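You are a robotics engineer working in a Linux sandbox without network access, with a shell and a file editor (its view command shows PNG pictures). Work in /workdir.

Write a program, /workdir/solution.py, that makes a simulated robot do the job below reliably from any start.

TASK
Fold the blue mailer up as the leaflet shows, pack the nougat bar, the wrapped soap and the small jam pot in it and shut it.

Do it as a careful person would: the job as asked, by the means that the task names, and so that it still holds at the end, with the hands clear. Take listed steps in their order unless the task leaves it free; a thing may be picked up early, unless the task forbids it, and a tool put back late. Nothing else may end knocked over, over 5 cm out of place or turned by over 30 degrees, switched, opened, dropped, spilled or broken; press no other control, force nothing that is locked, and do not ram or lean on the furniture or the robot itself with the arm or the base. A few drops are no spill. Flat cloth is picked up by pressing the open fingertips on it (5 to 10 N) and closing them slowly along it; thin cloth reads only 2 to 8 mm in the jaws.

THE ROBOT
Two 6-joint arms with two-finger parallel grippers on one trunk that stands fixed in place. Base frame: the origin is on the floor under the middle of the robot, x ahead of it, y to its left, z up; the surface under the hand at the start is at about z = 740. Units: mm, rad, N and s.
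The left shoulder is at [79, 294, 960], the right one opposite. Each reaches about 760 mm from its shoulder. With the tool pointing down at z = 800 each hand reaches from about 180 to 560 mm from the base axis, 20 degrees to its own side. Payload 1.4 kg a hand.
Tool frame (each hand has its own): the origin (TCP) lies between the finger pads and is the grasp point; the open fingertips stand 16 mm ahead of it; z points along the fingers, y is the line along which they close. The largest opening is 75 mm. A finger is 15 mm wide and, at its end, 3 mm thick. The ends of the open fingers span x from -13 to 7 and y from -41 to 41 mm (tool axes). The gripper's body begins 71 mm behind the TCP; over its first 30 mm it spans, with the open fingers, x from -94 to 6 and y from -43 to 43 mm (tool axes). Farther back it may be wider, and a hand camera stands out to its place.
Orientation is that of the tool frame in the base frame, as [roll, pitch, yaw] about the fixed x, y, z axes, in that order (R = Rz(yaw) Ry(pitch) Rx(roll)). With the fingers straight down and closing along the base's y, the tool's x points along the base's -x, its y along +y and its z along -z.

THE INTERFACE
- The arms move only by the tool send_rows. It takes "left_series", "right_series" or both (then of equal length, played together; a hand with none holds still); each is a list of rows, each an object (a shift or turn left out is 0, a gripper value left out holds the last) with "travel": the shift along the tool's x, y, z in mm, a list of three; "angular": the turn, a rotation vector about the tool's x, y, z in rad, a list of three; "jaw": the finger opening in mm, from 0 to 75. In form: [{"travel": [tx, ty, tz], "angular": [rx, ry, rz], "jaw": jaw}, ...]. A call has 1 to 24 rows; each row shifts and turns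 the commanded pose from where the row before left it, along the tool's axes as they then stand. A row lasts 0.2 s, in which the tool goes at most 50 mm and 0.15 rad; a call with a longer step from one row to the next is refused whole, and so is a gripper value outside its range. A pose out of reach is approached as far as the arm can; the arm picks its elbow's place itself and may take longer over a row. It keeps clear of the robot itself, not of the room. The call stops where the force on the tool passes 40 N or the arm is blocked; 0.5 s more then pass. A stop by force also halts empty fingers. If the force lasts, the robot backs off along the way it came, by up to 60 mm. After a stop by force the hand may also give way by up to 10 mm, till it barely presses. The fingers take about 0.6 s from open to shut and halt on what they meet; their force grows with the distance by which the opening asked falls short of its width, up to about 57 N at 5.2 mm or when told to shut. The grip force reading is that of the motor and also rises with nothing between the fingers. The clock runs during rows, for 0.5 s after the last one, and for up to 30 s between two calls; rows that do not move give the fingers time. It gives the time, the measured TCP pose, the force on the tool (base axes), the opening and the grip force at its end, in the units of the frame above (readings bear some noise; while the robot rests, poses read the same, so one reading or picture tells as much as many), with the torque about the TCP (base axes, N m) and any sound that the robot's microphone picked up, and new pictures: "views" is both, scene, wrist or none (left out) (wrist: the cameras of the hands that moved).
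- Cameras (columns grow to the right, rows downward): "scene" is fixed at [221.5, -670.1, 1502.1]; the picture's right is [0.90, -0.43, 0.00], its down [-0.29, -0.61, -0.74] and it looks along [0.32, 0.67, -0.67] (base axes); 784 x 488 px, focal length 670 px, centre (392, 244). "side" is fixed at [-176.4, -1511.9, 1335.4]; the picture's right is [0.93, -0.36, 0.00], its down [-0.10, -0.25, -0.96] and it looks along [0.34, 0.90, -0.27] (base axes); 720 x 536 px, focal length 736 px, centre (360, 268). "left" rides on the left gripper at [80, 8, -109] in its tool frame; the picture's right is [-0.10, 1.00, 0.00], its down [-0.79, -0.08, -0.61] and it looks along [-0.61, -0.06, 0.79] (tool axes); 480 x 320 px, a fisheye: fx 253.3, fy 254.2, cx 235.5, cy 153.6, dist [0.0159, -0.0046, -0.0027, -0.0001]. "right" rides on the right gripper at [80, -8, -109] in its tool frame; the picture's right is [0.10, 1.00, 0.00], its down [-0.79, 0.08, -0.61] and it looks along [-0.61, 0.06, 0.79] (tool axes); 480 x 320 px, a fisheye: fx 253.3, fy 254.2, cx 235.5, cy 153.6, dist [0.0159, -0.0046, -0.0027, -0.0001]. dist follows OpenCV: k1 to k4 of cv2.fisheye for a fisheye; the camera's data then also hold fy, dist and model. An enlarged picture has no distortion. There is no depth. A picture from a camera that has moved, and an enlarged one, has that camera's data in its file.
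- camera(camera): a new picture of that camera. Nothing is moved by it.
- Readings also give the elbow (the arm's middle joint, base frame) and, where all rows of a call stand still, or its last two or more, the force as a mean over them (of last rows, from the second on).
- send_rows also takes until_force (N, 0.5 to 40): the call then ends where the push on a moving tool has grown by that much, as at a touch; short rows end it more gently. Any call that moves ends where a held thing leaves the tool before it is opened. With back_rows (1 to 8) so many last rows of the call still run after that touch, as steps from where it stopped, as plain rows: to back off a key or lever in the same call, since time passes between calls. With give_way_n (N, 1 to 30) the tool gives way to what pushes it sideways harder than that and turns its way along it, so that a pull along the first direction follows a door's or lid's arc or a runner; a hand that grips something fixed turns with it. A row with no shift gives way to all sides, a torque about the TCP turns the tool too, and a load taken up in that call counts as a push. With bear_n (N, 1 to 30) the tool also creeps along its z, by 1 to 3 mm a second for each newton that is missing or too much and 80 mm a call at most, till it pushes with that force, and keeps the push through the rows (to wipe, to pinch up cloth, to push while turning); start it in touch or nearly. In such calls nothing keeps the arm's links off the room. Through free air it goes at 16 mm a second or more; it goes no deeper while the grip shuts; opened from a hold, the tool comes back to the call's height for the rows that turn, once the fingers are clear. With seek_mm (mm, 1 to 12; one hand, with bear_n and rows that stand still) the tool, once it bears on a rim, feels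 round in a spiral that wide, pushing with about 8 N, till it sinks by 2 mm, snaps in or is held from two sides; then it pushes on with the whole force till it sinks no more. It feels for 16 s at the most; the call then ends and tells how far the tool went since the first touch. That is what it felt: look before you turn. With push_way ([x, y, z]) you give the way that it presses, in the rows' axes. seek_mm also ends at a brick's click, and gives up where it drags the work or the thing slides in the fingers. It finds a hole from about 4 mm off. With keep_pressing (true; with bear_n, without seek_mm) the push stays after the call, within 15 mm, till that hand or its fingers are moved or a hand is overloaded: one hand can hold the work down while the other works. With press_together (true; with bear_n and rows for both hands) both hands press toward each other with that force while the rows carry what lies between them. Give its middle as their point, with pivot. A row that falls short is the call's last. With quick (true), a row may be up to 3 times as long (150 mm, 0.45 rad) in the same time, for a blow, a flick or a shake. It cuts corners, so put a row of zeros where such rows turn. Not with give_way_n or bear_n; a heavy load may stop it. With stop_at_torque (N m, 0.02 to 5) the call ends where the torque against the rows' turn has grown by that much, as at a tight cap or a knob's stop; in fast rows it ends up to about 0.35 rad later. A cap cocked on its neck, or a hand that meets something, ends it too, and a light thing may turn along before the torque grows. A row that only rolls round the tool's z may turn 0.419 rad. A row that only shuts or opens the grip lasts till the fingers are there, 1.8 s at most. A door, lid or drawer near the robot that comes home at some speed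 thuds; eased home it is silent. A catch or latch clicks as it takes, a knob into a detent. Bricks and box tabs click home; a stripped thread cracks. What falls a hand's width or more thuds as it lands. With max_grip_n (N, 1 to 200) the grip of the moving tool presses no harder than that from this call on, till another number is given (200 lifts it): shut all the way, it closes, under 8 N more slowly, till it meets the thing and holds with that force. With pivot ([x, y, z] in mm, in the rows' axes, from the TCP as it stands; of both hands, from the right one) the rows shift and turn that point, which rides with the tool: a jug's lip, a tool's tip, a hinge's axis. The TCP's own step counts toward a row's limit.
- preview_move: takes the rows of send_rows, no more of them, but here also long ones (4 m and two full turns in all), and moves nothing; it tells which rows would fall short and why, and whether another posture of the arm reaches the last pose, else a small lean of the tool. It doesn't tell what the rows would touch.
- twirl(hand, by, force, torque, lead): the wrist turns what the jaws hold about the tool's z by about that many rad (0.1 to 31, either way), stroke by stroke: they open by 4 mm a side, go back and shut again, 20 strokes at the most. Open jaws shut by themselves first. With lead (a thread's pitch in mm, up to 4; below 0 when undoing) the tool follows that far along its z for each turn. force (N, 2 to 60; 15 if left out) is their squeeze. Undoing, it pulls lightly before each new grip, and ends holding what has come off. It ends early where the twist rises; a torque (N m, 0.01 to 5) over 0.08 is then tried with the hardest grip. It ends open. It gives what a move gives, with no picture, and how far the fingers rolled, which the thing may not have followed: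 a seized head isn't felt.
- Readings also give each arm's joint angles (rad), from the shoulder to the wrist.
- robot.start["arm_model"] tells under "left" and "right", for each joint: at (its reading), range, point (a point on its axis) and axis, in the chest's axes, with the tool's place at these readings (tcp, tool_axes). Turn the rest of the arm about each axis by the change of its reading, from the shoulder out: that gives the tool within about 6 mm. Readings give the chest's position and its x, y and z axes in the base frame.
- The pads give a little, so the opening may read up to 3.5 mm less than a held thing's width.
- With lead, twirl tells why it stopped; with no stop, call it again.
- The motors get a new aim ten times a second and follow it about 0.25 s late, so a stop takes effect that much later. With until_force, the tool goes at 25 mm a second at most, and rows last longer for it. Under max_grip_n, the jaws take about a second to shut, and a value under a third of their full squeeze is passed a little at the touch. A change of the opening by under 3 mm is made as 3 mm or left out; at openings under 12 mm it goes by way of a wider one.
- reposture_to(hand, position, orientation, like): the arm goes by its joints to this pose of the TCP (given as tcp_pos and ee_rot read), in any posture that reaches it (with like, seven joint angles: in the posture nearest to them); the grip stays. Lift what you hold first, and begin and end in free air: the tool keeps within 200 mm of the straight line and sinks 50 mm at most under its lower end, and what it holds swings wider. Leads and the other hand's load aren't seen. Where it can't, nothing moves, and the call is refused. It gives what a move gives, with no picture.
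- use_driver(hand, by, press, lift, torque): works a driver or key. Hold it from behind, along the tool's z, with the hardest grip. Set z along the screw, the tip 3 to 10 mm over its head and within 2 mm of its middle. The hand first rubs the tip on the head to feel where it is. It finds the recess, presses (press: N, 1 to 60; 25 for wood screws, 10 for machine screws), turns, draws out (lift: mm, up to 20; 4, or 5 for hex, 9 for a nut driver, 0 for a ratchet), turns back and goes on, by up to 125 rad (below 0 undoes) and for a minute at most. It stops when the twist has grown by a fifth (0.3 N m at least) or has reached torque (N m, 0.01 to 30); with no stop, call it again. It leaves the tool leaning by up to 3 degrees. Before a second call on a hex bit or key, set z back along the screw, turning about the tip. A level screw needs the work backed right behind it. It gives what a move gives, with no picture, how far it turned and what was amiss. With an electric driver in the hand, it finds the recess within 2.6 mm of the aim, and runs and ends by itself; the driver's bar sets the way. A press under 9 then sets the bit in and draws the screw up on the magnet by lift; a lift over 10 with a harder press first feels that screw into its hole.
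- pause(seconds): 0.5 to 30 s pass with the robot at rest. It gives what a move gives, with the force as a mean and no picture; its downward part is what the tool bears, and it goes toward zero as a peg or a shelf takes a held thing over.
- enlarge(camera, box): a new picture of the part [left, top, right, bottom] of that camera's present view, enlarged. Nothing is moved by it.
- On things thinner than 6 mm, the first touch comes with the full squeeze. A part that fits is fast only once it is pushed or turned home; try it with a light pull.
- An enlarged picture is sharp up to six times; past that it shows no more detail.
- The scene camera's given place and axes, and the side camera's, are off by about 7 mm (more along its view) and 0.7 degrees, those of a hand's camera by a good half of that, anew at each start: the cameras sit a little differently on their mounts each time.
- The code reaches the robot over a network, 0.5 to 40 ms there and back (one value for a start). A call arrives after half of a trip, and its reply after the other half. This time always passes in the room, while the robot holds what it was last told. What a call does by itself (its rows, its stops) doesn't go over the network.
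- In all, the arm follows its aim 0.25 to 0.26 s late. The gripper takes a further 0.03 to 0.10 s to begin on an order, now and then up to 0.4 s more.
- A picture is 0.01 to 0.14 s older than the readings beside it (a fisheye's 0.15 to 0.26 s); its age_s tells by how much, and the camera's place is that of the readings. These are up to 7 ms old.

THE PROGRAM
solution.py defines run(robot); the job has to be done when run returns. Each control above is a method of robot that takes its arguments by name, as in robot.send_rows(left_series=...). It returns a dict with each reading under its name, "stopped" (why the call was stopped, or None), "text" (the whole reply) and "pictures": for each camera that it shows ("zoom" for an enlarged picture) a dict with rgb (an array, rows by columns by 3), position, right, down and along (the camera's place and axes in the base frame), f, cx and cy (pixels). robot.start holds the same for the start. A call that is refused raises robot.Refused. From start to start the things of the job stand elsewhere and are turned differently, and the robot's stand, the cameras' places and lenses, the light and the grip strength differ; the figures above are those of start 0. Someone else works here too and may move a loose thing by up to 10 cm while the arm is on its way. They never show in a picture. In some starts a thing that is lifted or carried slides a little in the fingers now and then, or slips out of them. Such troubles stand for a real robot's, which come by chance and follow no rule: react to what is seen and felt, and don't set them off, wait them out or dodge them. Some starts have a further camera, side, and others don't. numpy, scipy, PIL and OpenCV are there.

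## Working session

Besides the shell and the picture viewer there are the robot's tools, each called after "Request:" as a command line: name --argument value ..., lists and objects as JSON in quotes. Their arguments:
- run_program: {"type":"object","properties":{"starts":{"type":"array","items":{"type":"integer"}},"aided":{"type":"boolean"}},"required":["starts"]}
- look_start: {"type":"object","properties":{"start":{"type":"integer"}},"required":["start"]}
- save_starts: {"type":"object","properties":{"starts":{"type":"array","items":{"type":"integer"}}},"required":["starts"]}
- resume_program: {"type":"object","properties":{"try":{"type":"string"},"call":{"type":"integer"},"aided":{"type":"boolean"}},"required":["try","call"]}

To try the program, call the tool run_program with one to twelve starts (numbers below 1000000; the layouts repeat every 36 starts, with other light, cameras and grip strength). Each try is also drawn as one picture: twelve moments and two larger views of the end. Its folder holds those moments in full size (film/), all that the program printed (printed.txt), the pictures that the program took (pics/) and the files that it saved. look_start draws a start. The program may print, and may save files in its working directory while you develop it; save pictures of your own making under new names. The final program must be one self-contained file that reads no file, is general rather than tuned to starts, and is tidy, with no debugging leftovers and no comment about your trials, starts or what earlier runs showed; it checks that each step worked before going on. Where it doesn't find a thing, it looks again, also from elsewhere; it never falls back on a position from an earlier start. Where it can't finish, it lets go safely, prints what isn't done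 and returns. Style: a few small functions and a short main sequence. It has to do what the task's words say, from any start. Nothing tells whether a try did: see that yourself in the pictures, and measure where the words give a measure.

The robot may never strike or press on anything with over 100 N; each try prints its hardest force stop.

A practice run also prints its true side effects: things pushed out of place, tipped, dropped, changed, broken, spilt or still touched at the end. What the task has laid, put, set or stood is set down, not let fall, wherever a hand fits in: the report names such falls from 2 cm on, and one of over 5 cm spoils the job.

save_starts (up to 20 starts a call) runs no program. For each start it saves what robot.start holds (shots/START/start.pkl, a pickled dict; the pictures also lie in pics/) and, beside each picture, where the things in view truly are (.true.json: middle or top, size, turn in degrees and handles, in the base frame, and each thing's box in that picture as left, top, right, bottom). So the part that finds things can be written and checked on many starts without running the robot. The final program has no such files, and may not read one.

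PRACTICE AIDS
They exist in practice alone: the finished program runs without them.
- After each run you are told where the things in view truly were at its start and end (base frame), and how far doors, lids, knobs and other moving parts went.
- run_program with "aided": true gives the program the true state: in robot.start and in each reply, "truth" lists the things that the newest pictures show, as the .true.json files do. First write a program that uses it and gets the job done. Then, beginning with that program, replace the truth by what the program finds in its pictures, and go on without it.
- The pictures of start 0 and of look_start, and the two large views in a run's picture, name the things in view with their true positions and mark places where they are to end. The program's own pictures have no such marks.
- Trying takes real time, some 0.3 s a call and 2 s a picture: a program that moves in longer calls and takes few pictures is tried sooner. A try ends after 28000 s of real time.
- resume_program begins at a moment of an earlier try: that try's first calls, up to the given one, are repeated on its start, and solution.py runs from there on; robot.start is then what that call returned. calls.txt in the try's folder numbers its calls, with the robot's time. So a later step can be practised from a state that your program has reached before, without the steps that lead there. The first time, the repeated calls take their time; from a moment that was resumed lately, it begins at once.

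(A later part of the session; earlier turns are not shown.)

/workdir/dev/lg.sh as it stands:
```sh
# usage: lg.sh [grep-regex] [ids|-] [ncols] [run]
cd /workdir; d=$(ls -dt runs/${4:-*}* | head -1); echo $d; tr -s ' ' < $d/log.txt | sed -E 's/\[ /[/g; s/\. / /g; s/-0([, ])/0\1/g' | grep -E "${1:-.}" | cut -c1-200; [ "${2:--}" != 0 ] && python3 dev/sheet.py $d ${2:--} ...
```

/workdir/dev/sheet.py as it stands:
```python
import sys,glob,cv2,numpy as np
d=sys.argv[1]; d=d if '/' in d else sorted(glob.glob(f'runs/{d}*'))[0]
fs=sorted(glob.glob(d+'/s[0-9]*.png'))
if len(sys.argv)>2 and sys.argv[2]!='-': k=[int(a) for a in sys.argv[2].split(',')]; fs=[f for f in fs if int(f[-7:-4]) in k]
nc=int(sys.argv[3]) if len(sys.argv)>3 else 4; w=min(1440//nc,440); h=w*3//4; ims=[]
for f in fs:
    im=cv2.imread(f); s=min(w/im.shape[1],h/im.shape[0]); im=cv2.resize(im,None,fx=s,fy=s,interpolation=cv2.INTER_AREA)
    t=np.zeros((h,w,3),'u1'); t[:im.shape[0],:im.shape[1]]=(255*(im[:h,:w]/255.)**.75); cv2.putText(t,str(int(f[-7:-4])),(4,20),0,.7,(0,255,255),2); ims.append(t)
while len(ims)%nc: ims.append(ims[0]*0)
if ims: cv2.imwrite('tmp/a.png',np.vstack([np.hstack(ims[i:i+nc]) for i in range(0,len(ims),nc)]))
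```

```bash
cd /workdir; sh dev/lg.sh . 0 4 062_start0 | sed -n '/SAVED pinch_ears/,$p' | grep -v -E "GOOD| pack | pack_goods|survey" | cut -c1-140; for r in 036 037; do ls runs/$r*/ | tr '\n' ' '; grep -n -i -E "pinch|ear" runs/$r*/solution.py | tail -8 | cut -c1-220; head -12 runs/$r*/log.txt | cut -c1-200; done
```

```text
SAVED pinch_ears at call 145
147 r 240 pinch_ears to -5,-140,95 e -6,1,-6 F -5,0,0 w 0.0 | lfe=78 lbe=86 rbe=98 [386,-284,1] y-15 t0
148 l 242 pinch_ears to -4,78,54 e -1,3,-5 F -3,1,3 w 0.0 | lfe=77 lbe=85 rbe=86 fw=86 [386,-284,0] y-15 t0
 LOOK 11 r pinch_ears n=125/244 d [0 0 3 0 -1 0.] box 396,-286,-15.1 f=86.2(86.0) b=87.3(?) l=0.1(?) rfe=87.1(90.2) rbe=84.4(86.0) | 386,-28
151 r 247 pinch_ears to -23,-90,64 e -3,2,-3 F -1,0,1 w 44.3 | lfe=77 lbe=86 rbe=86 fw=86 [386,-284,0] y-15 t0
152 r 249 pinch_ears to 7,-90,14 e -4,3,-3 F -2,0,3 w 44.3 | lfe=77 rbe=86 lbe=86 fw=86 [386,-284,0] y-15 t0
153 r 250 pinch_ears to 7,-90,11 e -3,2,-1 F -4,-1,12 w 2.2 | lfe=77 lbe=85 fw=86 [386,-285,0] y-15 t0
154 l 252 pinch_ears to -23,160,128 e 2,-1,1 F 4,-2,-5 w 0.0 | fw=86 bw=87 lfe=77 [386,-285,1] y-15 t0
SAVED raise_side_left at call 154
155 l 255 raise_side to -5,257,191 e 0,-1,0 F -5,3,-1 w 0.0 | fw=86 bw=87 lbe=85 [387,-285,1] y-15 t0
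156 r 257 raise_side to -48,12,36 e -3,2,-2 F 2,1,-4 w 2.2 | fw=86 bw=87 [374,-175,47] y-25 t15
157 l 260 raise_side to 7,116,108 e 0,-1,0 F 5,-3,-1 w 0.0 | lfe=87 [374,-175,46] y-25 t15
158 l 263 raise_side to -8,185,57 e 1,-2,-1 F 3,1,-2 w 0.0 | low=5 fw=86 bw=87 [373,-178,45] y-25 t14
159 r 264 raise_side to 7,-90,11 e -3,3,0 F -6,-5,16 w 2.2 | liw=8 lwt=9 low=31 lfe=87 fw=86 [378,-172,4] y-25 t2
160 l 266 raise_side to -8,119,80 e 1,-1,0 F -3,2,1 w 69.5 | lwt=7 liw=5 fw=86 [379,-172,3] y-25 t2
161 l 267 raise_side to -8,71,58 e 5,6,4 F -4,4,3 w 69.5 | lwt=56 liw=12 fw=86 [379,-173,2] y-26 t1
SAVED lock_side_left at call 161
162 l 269 lock_side to -8,77,17 e 7,2,7 F -3,3,4 w 36.4 | liw=45 lwt=99 fw=86 bw=87 [379,-176,0] y-26 t0
 TEXT 163 stopped in row 6 (left hand): the held thing left the tool; the commanded pose is now the measured one
165 l 273 lock_side to -8,90,13 e 6,-1,4 F -2,2,1 w 10.8 | liw=109 rfe=93 lwt=70 rbe=92 fw=86 [378,-179,1] y-25 t0
166 l 275 lock_side to -8,90,15 e 5,-1,3 F 3,-1,0 w 8.6 | liw=109 rfe=93 lwt=71 rbe=93 fw=86 [378,-179,0] y-25 t0
167 l 275 press_tabs to -8,90,22 e -1,0,-1 F 6,-3,-4 w 15.5 | liw=105 rfe=93 lwt=74 rbe=93 fw=86 [378,-179,0] y-25 t0
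168 l 277 press_tabs to -8,90,20 e -2,0,0 F 1,1,1 w 8.6 | liw=105 rfe=93 lwt=76 rbe=93 fw=86 [378,-179,0] y-25 t0
169 l 278 sink_till_click to -8,90,18 e -2,1,1 F -5,3,3 w 8.6 | liw=105 rfe=93 lwt=76 rbe=93 fw=86 [378,-179,0] y-25 t0
170 l 279 sink_till_click to -8,90,17 e -2,1,3 F -4,3,5 w 8.6 | liw=105 rfe=93 lwt=76 rbe=93 fw=86 [378,-179,0] y-25 t0
171 l 279 sink_till_click to -8,90,15 e -2,1,4 F -1,1,8 w 8.6 | liw=105 rfe=93 lwt=76 rbe=92 fw=86 [378,-179,0] y-25 t0
172 l 280 sink_till_click to -8,90,13 e -2,1,6 F -5,3,10 w 8.6 | liw=105 rfe=92 lwt=76 rbe=92 fw=86 [378,-179,0] y-25 t0
173 l 281 sink_till_click to -8,90,11 e -2,1,7 F -5,3,14 w 8.6 | liw=105 rfe=92 lwt=76 rbe=92 fw=86 [378,-179,0] y-25 t0
174 l 282 press_tabs to -8,90,76 e -2,0,-3 F 2,-1,-2 w 21.6 | rfe=93 lwt=76 rbe=92 liw=103 fw=86 [378,-179,0] y-25 t0
175 l 284 press_tabs to -8,88,69 e -2,0,1 F -3,1,1 w 0.0 | lwt=76 rfe=93 rbe=92 liw=103 fw=86 [378,-179,0] y-25 t0
 TEXT 176 heard: click, click
176 l 284 sink_till_click to -8,88,65 e -1,1,2 F -5,2,6 w 0.0 | lwt=81 rfe=93 rbe=92 liw=99 fw=86 [378,-179,0] y-25 t0
177 l 285 press_tabs to -8,89,80 e 0,0,-3 F 0,0,-2 w 0.0 | rfe=93 lwt=81 rbe=92 liw=99 fw=86 [378,-179,0] y-25 t0
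178 l 287 hold_side to -8,90,26 e -1,1,3 F 4,-2,-1 w 25.9 | liw=99 lwt=81 rfe=93 rbe=92 fw=86 [378,-179,0] y-25 t0
179 l 288 hold_side to -8,90,24 e -2,1,4 F -5,2,5 w 8.6 | liw=100 lwt=81 rfe=93 rbe=93 fw=86 [378,-179,0] y-25 t0
180 r 290 release_side to -3,-180,111 e -2,2,-2 F 2,0,-1 w 28.1 | liw=100 lwt=81 fw=86 bw=87 [378,-179,0] y-25 t0
SAVED raise_side_right at call 180
181 r 291 raise_side to 61,-144,191 e 0,2,-7 F -3,-2,-2 w 0.0 | liw=100 lwt=81 fw=86 bw=87 [378,-179,0] y-25 t0
182 l 293 raise_side to -19,97,49 e -2,1,-2 F 1,-2,0 w 8.6 | liw=100 lwt=81 fw=86 bw=87 [393,-176,40] y-11 t13
183 r 295 raise_side to 7,-116,108 e 0,2,0 F 3,2,-1 w 0.0 | liw=100 lwt=81 rbe=86 [393,-176,40] y-10 t13
184 r 298 raise_side to -8,-185,57 e 1,-1,0 F 3,-4,-2 w 0.0 | liw=100 lwt=81 row=5 fw=87 bw=87 [395,-174,40] y-10 t13
185 l 300 raise_side to -8,90,24 e -3,1,2 F -5,5,12 w 8.6 | liw=100 lwt=81 riw=8 rwt=9 row=30 fw=87 [394,-179,1] y-10 t0
186 r 301 raise_side to -8,-119,80 e 0,-1,0 F 0,-2,2 w 69.1 | liw=100 lwt=81 riw=6 rwt=7 [394,-180,0] y-10 t0
187 r 303 raise_side to -8,-71,58 e 3,-3,0 F 1,-4,4 w 69.1 | rwt=59 liw=100 lwt=81 riw=12 [396,-178,0] y-10 t0
SAVED lock_side_right at call 187
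188 r 305 lock_side to -8,-77,17 e 6,-1,2 F 0,-1,5 w 36.4 | riw=48 liw=100 lwt=81 rwt=99 fw=87 [396,-177,0] y-10 t0
 TEXT 189 stopped in row 6 (right hand): the held thing left the tool; the commanded pose is now the measured one
191 r 309 lock_side to -8,-90,13 e 2,0,0 F 1,-1,-3 w 10.8 | liw=99 riw=102 lwt=81 rwt=77 fw=87 [396,-177,0] y-10 t0
192 r 310 lock_side to -8,-90,15 e 1,-1,0 F 2,1,-3 w 8.6 | liw=99 riw=102 lwt=81 rwt=78 fw=87 [395,-177,1] y-10 t0
193 r 312 press_tabs to -8,-90,22 e 0,1,-1 F 1,0,-2 w 16.6 | liw=99 riw=101 lwt=81 rwt=78 fw=87 [395,-177,0] y-10 t0
 TEXT 194 heard: click, click
194 r 314 press_tabs to -8,-90,20 e 0,-1,1 F -5,-2,6 w 9.0 | liw=99 riw=100 lwt=81 rwt=80 [395,-177,0] y-10 t0
195 r 314 sink_till_click to -8,-90,18 e 0,-2,3 F -5,-2,17 w 9.0 | liw=99 riw=100 lwt=81 rwt=80 [395,-177,0] y-10 t0
196 r 315 sink_till_click to -8,-90,17 e 0,-1,4 F -10,-3,24 w 9.0 | liw=99 riw=100 lwt=81 rwt=80 [395,-177,0] y-10 t0
197 r 316 press_tabs to -8,-90,76 e 1,-1,-1 F 1,-1,-3 w 22.0 | liw=99 lwt=81 rwt=80 riw=99 [395,-177,0] y-10 t0
198 r 318 press_tabs to -8,-88,69 e 0,0,1 F 0,1,2 w 0.0 | liw=99 lwt=81 rwt=80 riw=99 [395,-177,0] y-10 t0
199 r 319 sink_till_click to -8,-88,65 e -1,0,1 F -1,-1,5 w 0.0 | liw=99 lwt=81 rwt=80 riw=99 [395,-177,0] y-10 t0
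200 r 319 sink_till_click to -8,-88,64 e -1,0,2 F -2,-1,10 w 0.0 | liw=99 lwt=81 rwt=82 riw=98 [395,-177,0] y-10 t0
201 r 320 sink_till_click to -8,-88,62 e -1,0,3 F -3,-1,12 w 0.0 | liw=99 lwt=81 rwt=84 riw=95 [395,-177,0] y-10 t0
202 r 321 sink_till_click to -8,-88,60 e -1,0,4 F -5,-2,15 w 0.0 | liw=99 lwt=81 rwt=93 riw=87 [395,-177,0] y-10 t0
203 r 322 sink_till_click to -8,-88,58 e -1,0,5 F -7,-2,24 w 0.0 | liw=99 lwt=81 rwt=94 riw=86 [395,-177,0] y-10 t0
204 r 322 press_tabs to -8,-89,80 e 0,1,0 F 1,0,-3 w 0.0 | liw=99 lwt=81 rwt=93 riw=86 [395,-177,0] y-10 t0
205 r 324 fold_tray to -38,-210,160 e -1,3,1 F 0,1,-4 w 0.0 | liw=99 lwt=81 rwt=93 [395,-177,0] y-10 t0
206 r 325 fold_tray to -69,-241,209 e 0,0,0 F -4,0,-3 w 0.0 | liw=99 lwt=81 riw=86 [395,-177,0] y-10 t0
207 l 327 carry to 35,71,30 e 0,0,-2 F -6,4,0 w 8.6 | liw=100 lwt=81 riw=86 [389,-192,1] y-40 t0
208 l 328 carry to -8,90,24 e 0,0,1 F 1,-1,14 w 8.6 | liw=100 lwt=81 riw=86 [389,-192,0] y-40 t0
209 l 331 release_side to -18,180,124 e 1,2,-2 F 0,-1,0 w 27.7 | lwt=81 liw=98 rwt=93 [389,-192,0] y-40 t0
SAVED packjam at call 215
SAVED packsoap at call 230
SAVED packnoug at call 245
 TEXT 249 stopped in row 7 (left hand): the held thing left the tool; the commanded pose is now the measured one
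SAVED packnoug at call 257
SAVED shut_mailer at call 269
270 l 434 shut_mailer to -447,399,207 e -1,0,0 F 1,1,-1 w 36.4 | rwt=93 riw=86 [383,-193,0] y-38 t0
271 r 436 shut_mailer to -28,-110,130 e 1,0,1 F -2,-2,0 w 25.9 | rwt=93 riw=86 lwt=81 [383,-193,0] y-38 t0
 LOOK 15 r shut_mailer n=200/292 d [0 0 1 1 -4 0.] box 391,-194,-38.0 l=2.0(0.1) | 383,-193,0] y-38 t0
274 r 439 hold_side to -8,-90,26 e 1,0,2 F 0,1,2 w 25.9 | riw=86 rwt=93 liw=98 [383,-193,0] y-38 t0
275 r 440 hold_side to -8,-90,24 e 1,0,4 F -3,-3,17 w 8.6 | riw=87 rwt=93 liw=98 [383,-193,0] y-38 t0
276 r 442 carry to -21,14,29 e -1,-3,0 F -1,-4,1 w 8.6 | riw=87 rwt=93 liw=98 [382,-84,1] y-1 t0
277 r 443 carry to -8,-90,24 e -2,-2,3 F -9,-3,24 w 8.6 | riw=87 rwt=93 liw=98 [383,-83,0] y-1 t0
278 l 447 squeeze_wing to 74,190,146 e 0,0,2 F 4,2,-1 w 30.2 | riw=87 rwt=93 lwt=81 [383,-83,0] y-1 t0
 LOOK 16 l squeeze_wing n=62/102 d [-1 -1 -4 1 -1 0.] box 392,-81,-1.1 l=2.0(0.1) | 383,-83,0] y-1 t0
281 l 450 squeeze_wing to 93,150,96 e 0,0,2 F -5,0,2 w 30.2 | riw=87 rwt=94 lwt=81 [383,-83,0] y-1 t0
282 l 453 squeeze_wing to 57,48,96 e -3,0,-2 F 1,0,1 w 25.2 | llw=159 riw=87 rwt=94 lwt=81 liw=98 [382,-83,0] y0 t0
283 l 455 squeeze_wing to 57,48,96 e -2,0,-2 F -5,2,1 w 7.9 | llw=172 riw=87 rwt=94 lwt=81 liw=98 [383,-83,0] y0 t0
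284 r 457 release_side to -17,-179,124 e 2,1,-1 F -3,0,-1 w 27.7 | llw=172 lwt=81 liw=98 rwt=92 [384,-84,1] y1 t0
285 l 458 shut_mailer to 57,48,96 e -2,1,-5 F 1,0,8 w 7.6 | llw=172 lwt=81 liw=98 rwt=92 [384,-84,0] y1 t0
286 r 461 squeeze_wing to 73,-190,156 e -1,0,1 F -6,3,0 w 30.6 | llw=172 lwt=81 liw=98 [384,-84,0] y1 t0
 LOOK 17 r squeeze_wing n=133/194 d [1 0 7 1 0 1.] box 393,-81,1.0 l=2.1(0.4) | 384,-84,0] y1 t0
289 r 464 squeeze_wing to 93,-150,106 e -1,-1,0 F -4,2,1 w 30.6 | llw=172 lwt=81 liw=98 [384,-84,0] y1 t0
290 r 467 squeeze_wing to 57,-48,106 e 2,-6,0 F 4,-10,3 w 8.6 | llw=172 rlw=16 lwt=81 liw=98 rwt=92 riw=87 [381,-68,3] y-4 t2
291 r 468 squeeze_wing to 57,-48,106 e 2,-5,0 F -2,-4,2 w 0.0 | llw=172 rlw=16 lwt=81 liw=98 rwt=92 riw=87 [382,-68,3] y-4 t2
FAIL Stuck('the right wing was not folded')
END bar[383,-65,14]y175t2 soap[386,-19,14]y174t2 pot[377,-114,22]y174t2
 SNAP 18 llw=172 rlw=16 lwt=81 liw=98 rwt=92 riw=87 [382,-68,3] y-4 t2
 SNAP 19 rlw=16 llw=172 lwt=81 liw=98 rwt=92 riw=87 [382,-68,3] y-4 t2
296 l 470 let_go to 59,85,145 e -2,1,-4 F 1,-2,-4 w 26.6 | rlw=16 llw=154 rwt=92 lwt=81 riw=87 liw=98 [389,-33,0] y-3 t0
297 r 472 let_go to 57,-81,169 e 2,-1,-2 F -4,0,-2 w 15.8 | llw=155 rlw=16 lwt=81 liw=98 rwt=92 [388,-32,0] y-5 t0
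298 l 473 let_go to 59,115,165 e 0,-1,-2 F 3,-2,-2 w 26.3 | llw=110 rlw=16 lwt=81 rwt=92 liw=98 [390,-28,0] y-3 t0
299 l 477 let_go to -95,484,207 e 0,1,3 F -2,-1,-2 w 26.3 | rlw=16 rwt=92 riw=87 llw=103 lwt=81 [388,-26,0] y-2 t0
300 r 478 let_go to 56,-111,169 e 1,-1,1 F 5,-1,0 w 15.8 | rlw=16 rwt=92 riw=87 llw=103 lwt=81 [388,-26,0] y-2 t0
301 r 482 let_go to -109,-316,209 e 1,-2,0 F 2,0,0 w 15.8 | rlw=16 rwt=92 riw=87 lwt=81 llw=103 liw=98 [388,-26,0] y-2 t0
calls.txt click.pkl ears.pkl film film.png log.txt pics printed.txt rec.pkl roll.pkl s020.png s021.png s022.png s023.png s024.png s025.png s026.png solution.py 329:def ear_path(R,wall,ang,s,r,angles,rho=38):
341:def back_ear(s,wall,az,pitch,r):
351:def front_ear(s,side,r=32):
352:    R=leaning(0,s*side,s*V); rear=np.sign(R[0,1]); way=((-74,125,44),(-50,127,44),(-33,120,44),(-21,104,44),(-19,85,44),(-26,68,38),(-38,58,24),(-50,56,10))
353:    return [at(R,pad(rear,w),(u,s*v,r)) for u,v,w in way],[w for *_,w in way]
357:    P=back_ear(s,91,80,56,30)
360:    F,W=front_ear(s,20)
363:    mv(b,h,F[-2],F[-3],F[-4],T_(None,[0,0,60])@F[-4],jaw=44,max_grip_n=200); tsync(b); save(b,'ears')
   T lfe=86 lbe=93 low=1 lwt=1 fw=90 bw=92 rfe=-3 liw=1 l=-2 blue m[396.0, -278.0, 741.0] yaw-101.0 tilt0
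134 l 194.6 to [-2.8 62.1 48.8] err [ -2.4   2.9 -11. ] F [-0.9  5.9 21.6] w 0.0   | lfe=94 lbe=102 low=1 lwt=1 fw=90 bw=92 rfe=-3 l=-2 liw=1 blue m[396.0, -278.0, 741.0] yaw-101.0 tilt0
135 r 199.6 to [  70.6 -123.4   31.5] err [ 0.3 -1.  -3.2] F [ 3.5 -4.7 -2.6] w 0.0   | rbe=3 lfe=94 lbe=103 low=1 row=1 lwt=1 fw=91 blue m[396.0, -278.0, 741.0] yaw-101.0 tilt0
136 r 203.0 to [ 50.7 -50.5  31.2] err [-3.1 -2.8 -4.2] F [-3.  -0.5  1.5] w 0.0   | rbe=147 lbe=130 lfe=113 bw=92 fw=93 rfe=-3 blue m[402.0, -262.0, 741.0] yaw-98.0 tilt0
138 r 210.4 to [ -96.  -126.4   32.7] err [ 0.1 -0.5 -1.9] F [-1.2 -1.4  2.2] w 44.2   | lbe=130 lfe=114 rfe=-3 bw=93 fw=93 lwt=1 l=-1 blue m[402.0, -262.0, 741.0] yaw-98.0 tilt0
   TEXT ['stops so far: 1, the hardest at 40 N', 'stopped in row 9 (left hand): the force on the tool passed its limit at 40 N (the readings are from after the stop); the commanded pose is now the mea
139 r 212.7 to [-55.  -57.4  32.7] err [ 14.3 -29.   -1. ] F [-2.7 -0.9  0.1] w 10.1 stopped in row 9 (left hand): the force on the tool passed its limit at 40 N (the readings are from after the stop)
   TEXT ['stops so far: 1, the hardest at 40 N']
140 r 213.9 to [-55.  -57.4  34.5] err [ 0.9 -2.6 -0.7] F [ 3.7 -2.1 -2.4] w 0.0   | rfe=122 lbe=130 lfe=113 bw=76 low=1 fw=64 rbe=74 lwt=1 blue m[403.0, -241.0, 743.0] yaw-99.0 tilt1
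   SNAP 20 rfe=122 lbe=130 lfe=113 bw=76 low=1 fw=64 rbe=74 lwt=1 blue m[403.0, -241.0, 743.0] yaw-99.0 tilt1
   TEXT ['stops so far: 1, the hardest at 40 N']
142 r 215.5 to [-41.  -86.4  92.7] err [-1.9 -1.  -1.3] F [-0.4  0.4 -1.9] w 44.4   | lbe=130 lfe=90 rfe=62 bw=74 fw=48 rbe=74 lwt=1 l=-1 blue m[402.0, -241.0, 741.0] yaw-100.0 tilt0
air.pkl calls.txt click.pkl film film.png log.txt pics pinch.pkl printed.txt rec.pkl roll.pkl s022.png s023.png s024.png s025.png s026.png s027.png s028.png s029.png s030.png s031.png s032.png s033.png solution.py 139:        tgt,g=edge_search(c,f,uv,n,rng)
329:def ear_path(R,wall,ang,s,r,angles,rho=38):
341:def back_ear(s,wall,az,pitch,r):
351:def front_ear(s,side,r=32):
352:    R=leaning(0,s*side,s*V); rear=np.sign(R[0,1]); way=((-74,125,44),(-50,127,44),(-33,120,44),(-21,104,44),(-19,85,44),(-26,68,38),(-38,58,24),(-50,56,10))
353:    return [at(R,pad(rear,w),(u,s*v,r)) for u,v,w in way],[w for *_,w in way]
355:    b=load(robot,'034_start1/ears'); tsync(b); up=lambda z,u=0,v=0:T_(None,[u,v,z])
359:    N=inv(b.B())@b.aim('left'); mv(b,'left',up(5)@N,up(50)@N,up(100,0,100)@N); tsync(b); snap(b); save(b,'pinch')
   T lfe=85 lbe=92 low=1 lwt=1 rfe=84 fw=90 bw=92 rbe=83 l=-2 blue m[397.0, -278.0, 742.0] yaw-100.0 tilt0
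144 r 217.3 to [-19.2 -89.9  64.3] err [ 0.5  0.1 -1.5] F [-1.7 -0.5  1.8] w 44.4   | lfe=85 lbe=92 rfe=84 low=1 rbe=83 lwt=1 fw=90 blue m[397.0, -278.0, 741.0] yaw-100.0 tilt0
145 r 218.6 to [ 10.8 -89.9  16.3] err [-0.3  0.7 -2.2] F [-3.2 -0.7  2.9] w 44.4   | rbe=83 rfe=84 lfe=85 lbe=92 low=1 lwt=1 bw=92 fw=90 blue m[397.0, -278.0, 741.0] yaw-100.0 tilt0
146 r 219.9 to [ 10.8 -89.9  14.3] err [ 0.9 -1.3  0. ] F [-1.   0.5  5.4] w 2.2   | rbe=90 rfe=90 lfe=85 lbe=92 low=1 lwt=1 fw=90 blue m[397.0, -278.0, 741.0] yaw-100.0 tilt0
   SNAP 22 rbe=90 rfe=90 lfe=85 lbe=92 low=1 lwt=1 fw=90 blue m[397.0, -278.0, 741.0] yaw-100.0 tilt0
148 l 221.9 to [ -2.5 174.  148.8] err [ 3.1 -2.8  1.6] F [ 4.2 -1.7 -3.5] w 0.0   | rbe=90 rfe=90 bw=92 fw=90 l=-2 liw=1 blue m[397.0, -278.0, 742.0] yaw-100.0 tilt0
   T rbe=90 rfe=90 bw=92 fw=90 l=-2 liw=1 blue m[397.0, -278.0, 742.0] yaw-100.0 tilt0
   SNAP 23 rbe=90 rfe=90 bw=92 fw=90 l=-2 liw=1 blue m[397.0, -278.0, 742.0] yaw-100.0 tilt0
SAVED pinch at call 150
151 r 225.0 to [-29.9 122.2  73.1] err [  2.  -21.5  -3.8] F [ 2.1 -9.7 -0.9] w 4.6   | rbe=91 rfe=87 l=-15 bw=91 llw=-42 lbe=86 fw=90 blue m[406.0, -94.0, 794.0] yaw-108.0 tilt1
   SNAP 24 rbe=91 rfe=87 l=-15 bw=91 llw=-42 lbe=86 fw=90 blue m[406.0, -94.0, 793.0] yaw-108.0 tilt1
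SAVED air at call 152
```

```bash
cd /workdir; wc -l src/*.py dev/*
```

```text
   177 src/a_geom.py
   187 src/b_vision.py
   304 src/c_robot.py
   399 src/d_fold.py
   186 src/e_pack.py
    84 src/f_close.py
    26 src/g_main.py
    41 dev/base0.py
   137 dev/bot.py
    18 dev/bot0.py
    40 dev/calib1.py
    27 dev/calib2.py
    25 dev/calib3.py
    24 dev/calib4.py
    56 dev/chk.py
    98 dev/core.py
    36 dev/dry.py
     4 dev/ed.py
    38 dev/help.py
    89 dev/hooks.py
     2 dev/lg.sh
     1 dev/mk.sh
    82 dev/ops.py
     0 dev/ops2.py
    10 dev/sheet.py
    48 dev/vis.py
  2139 total
```

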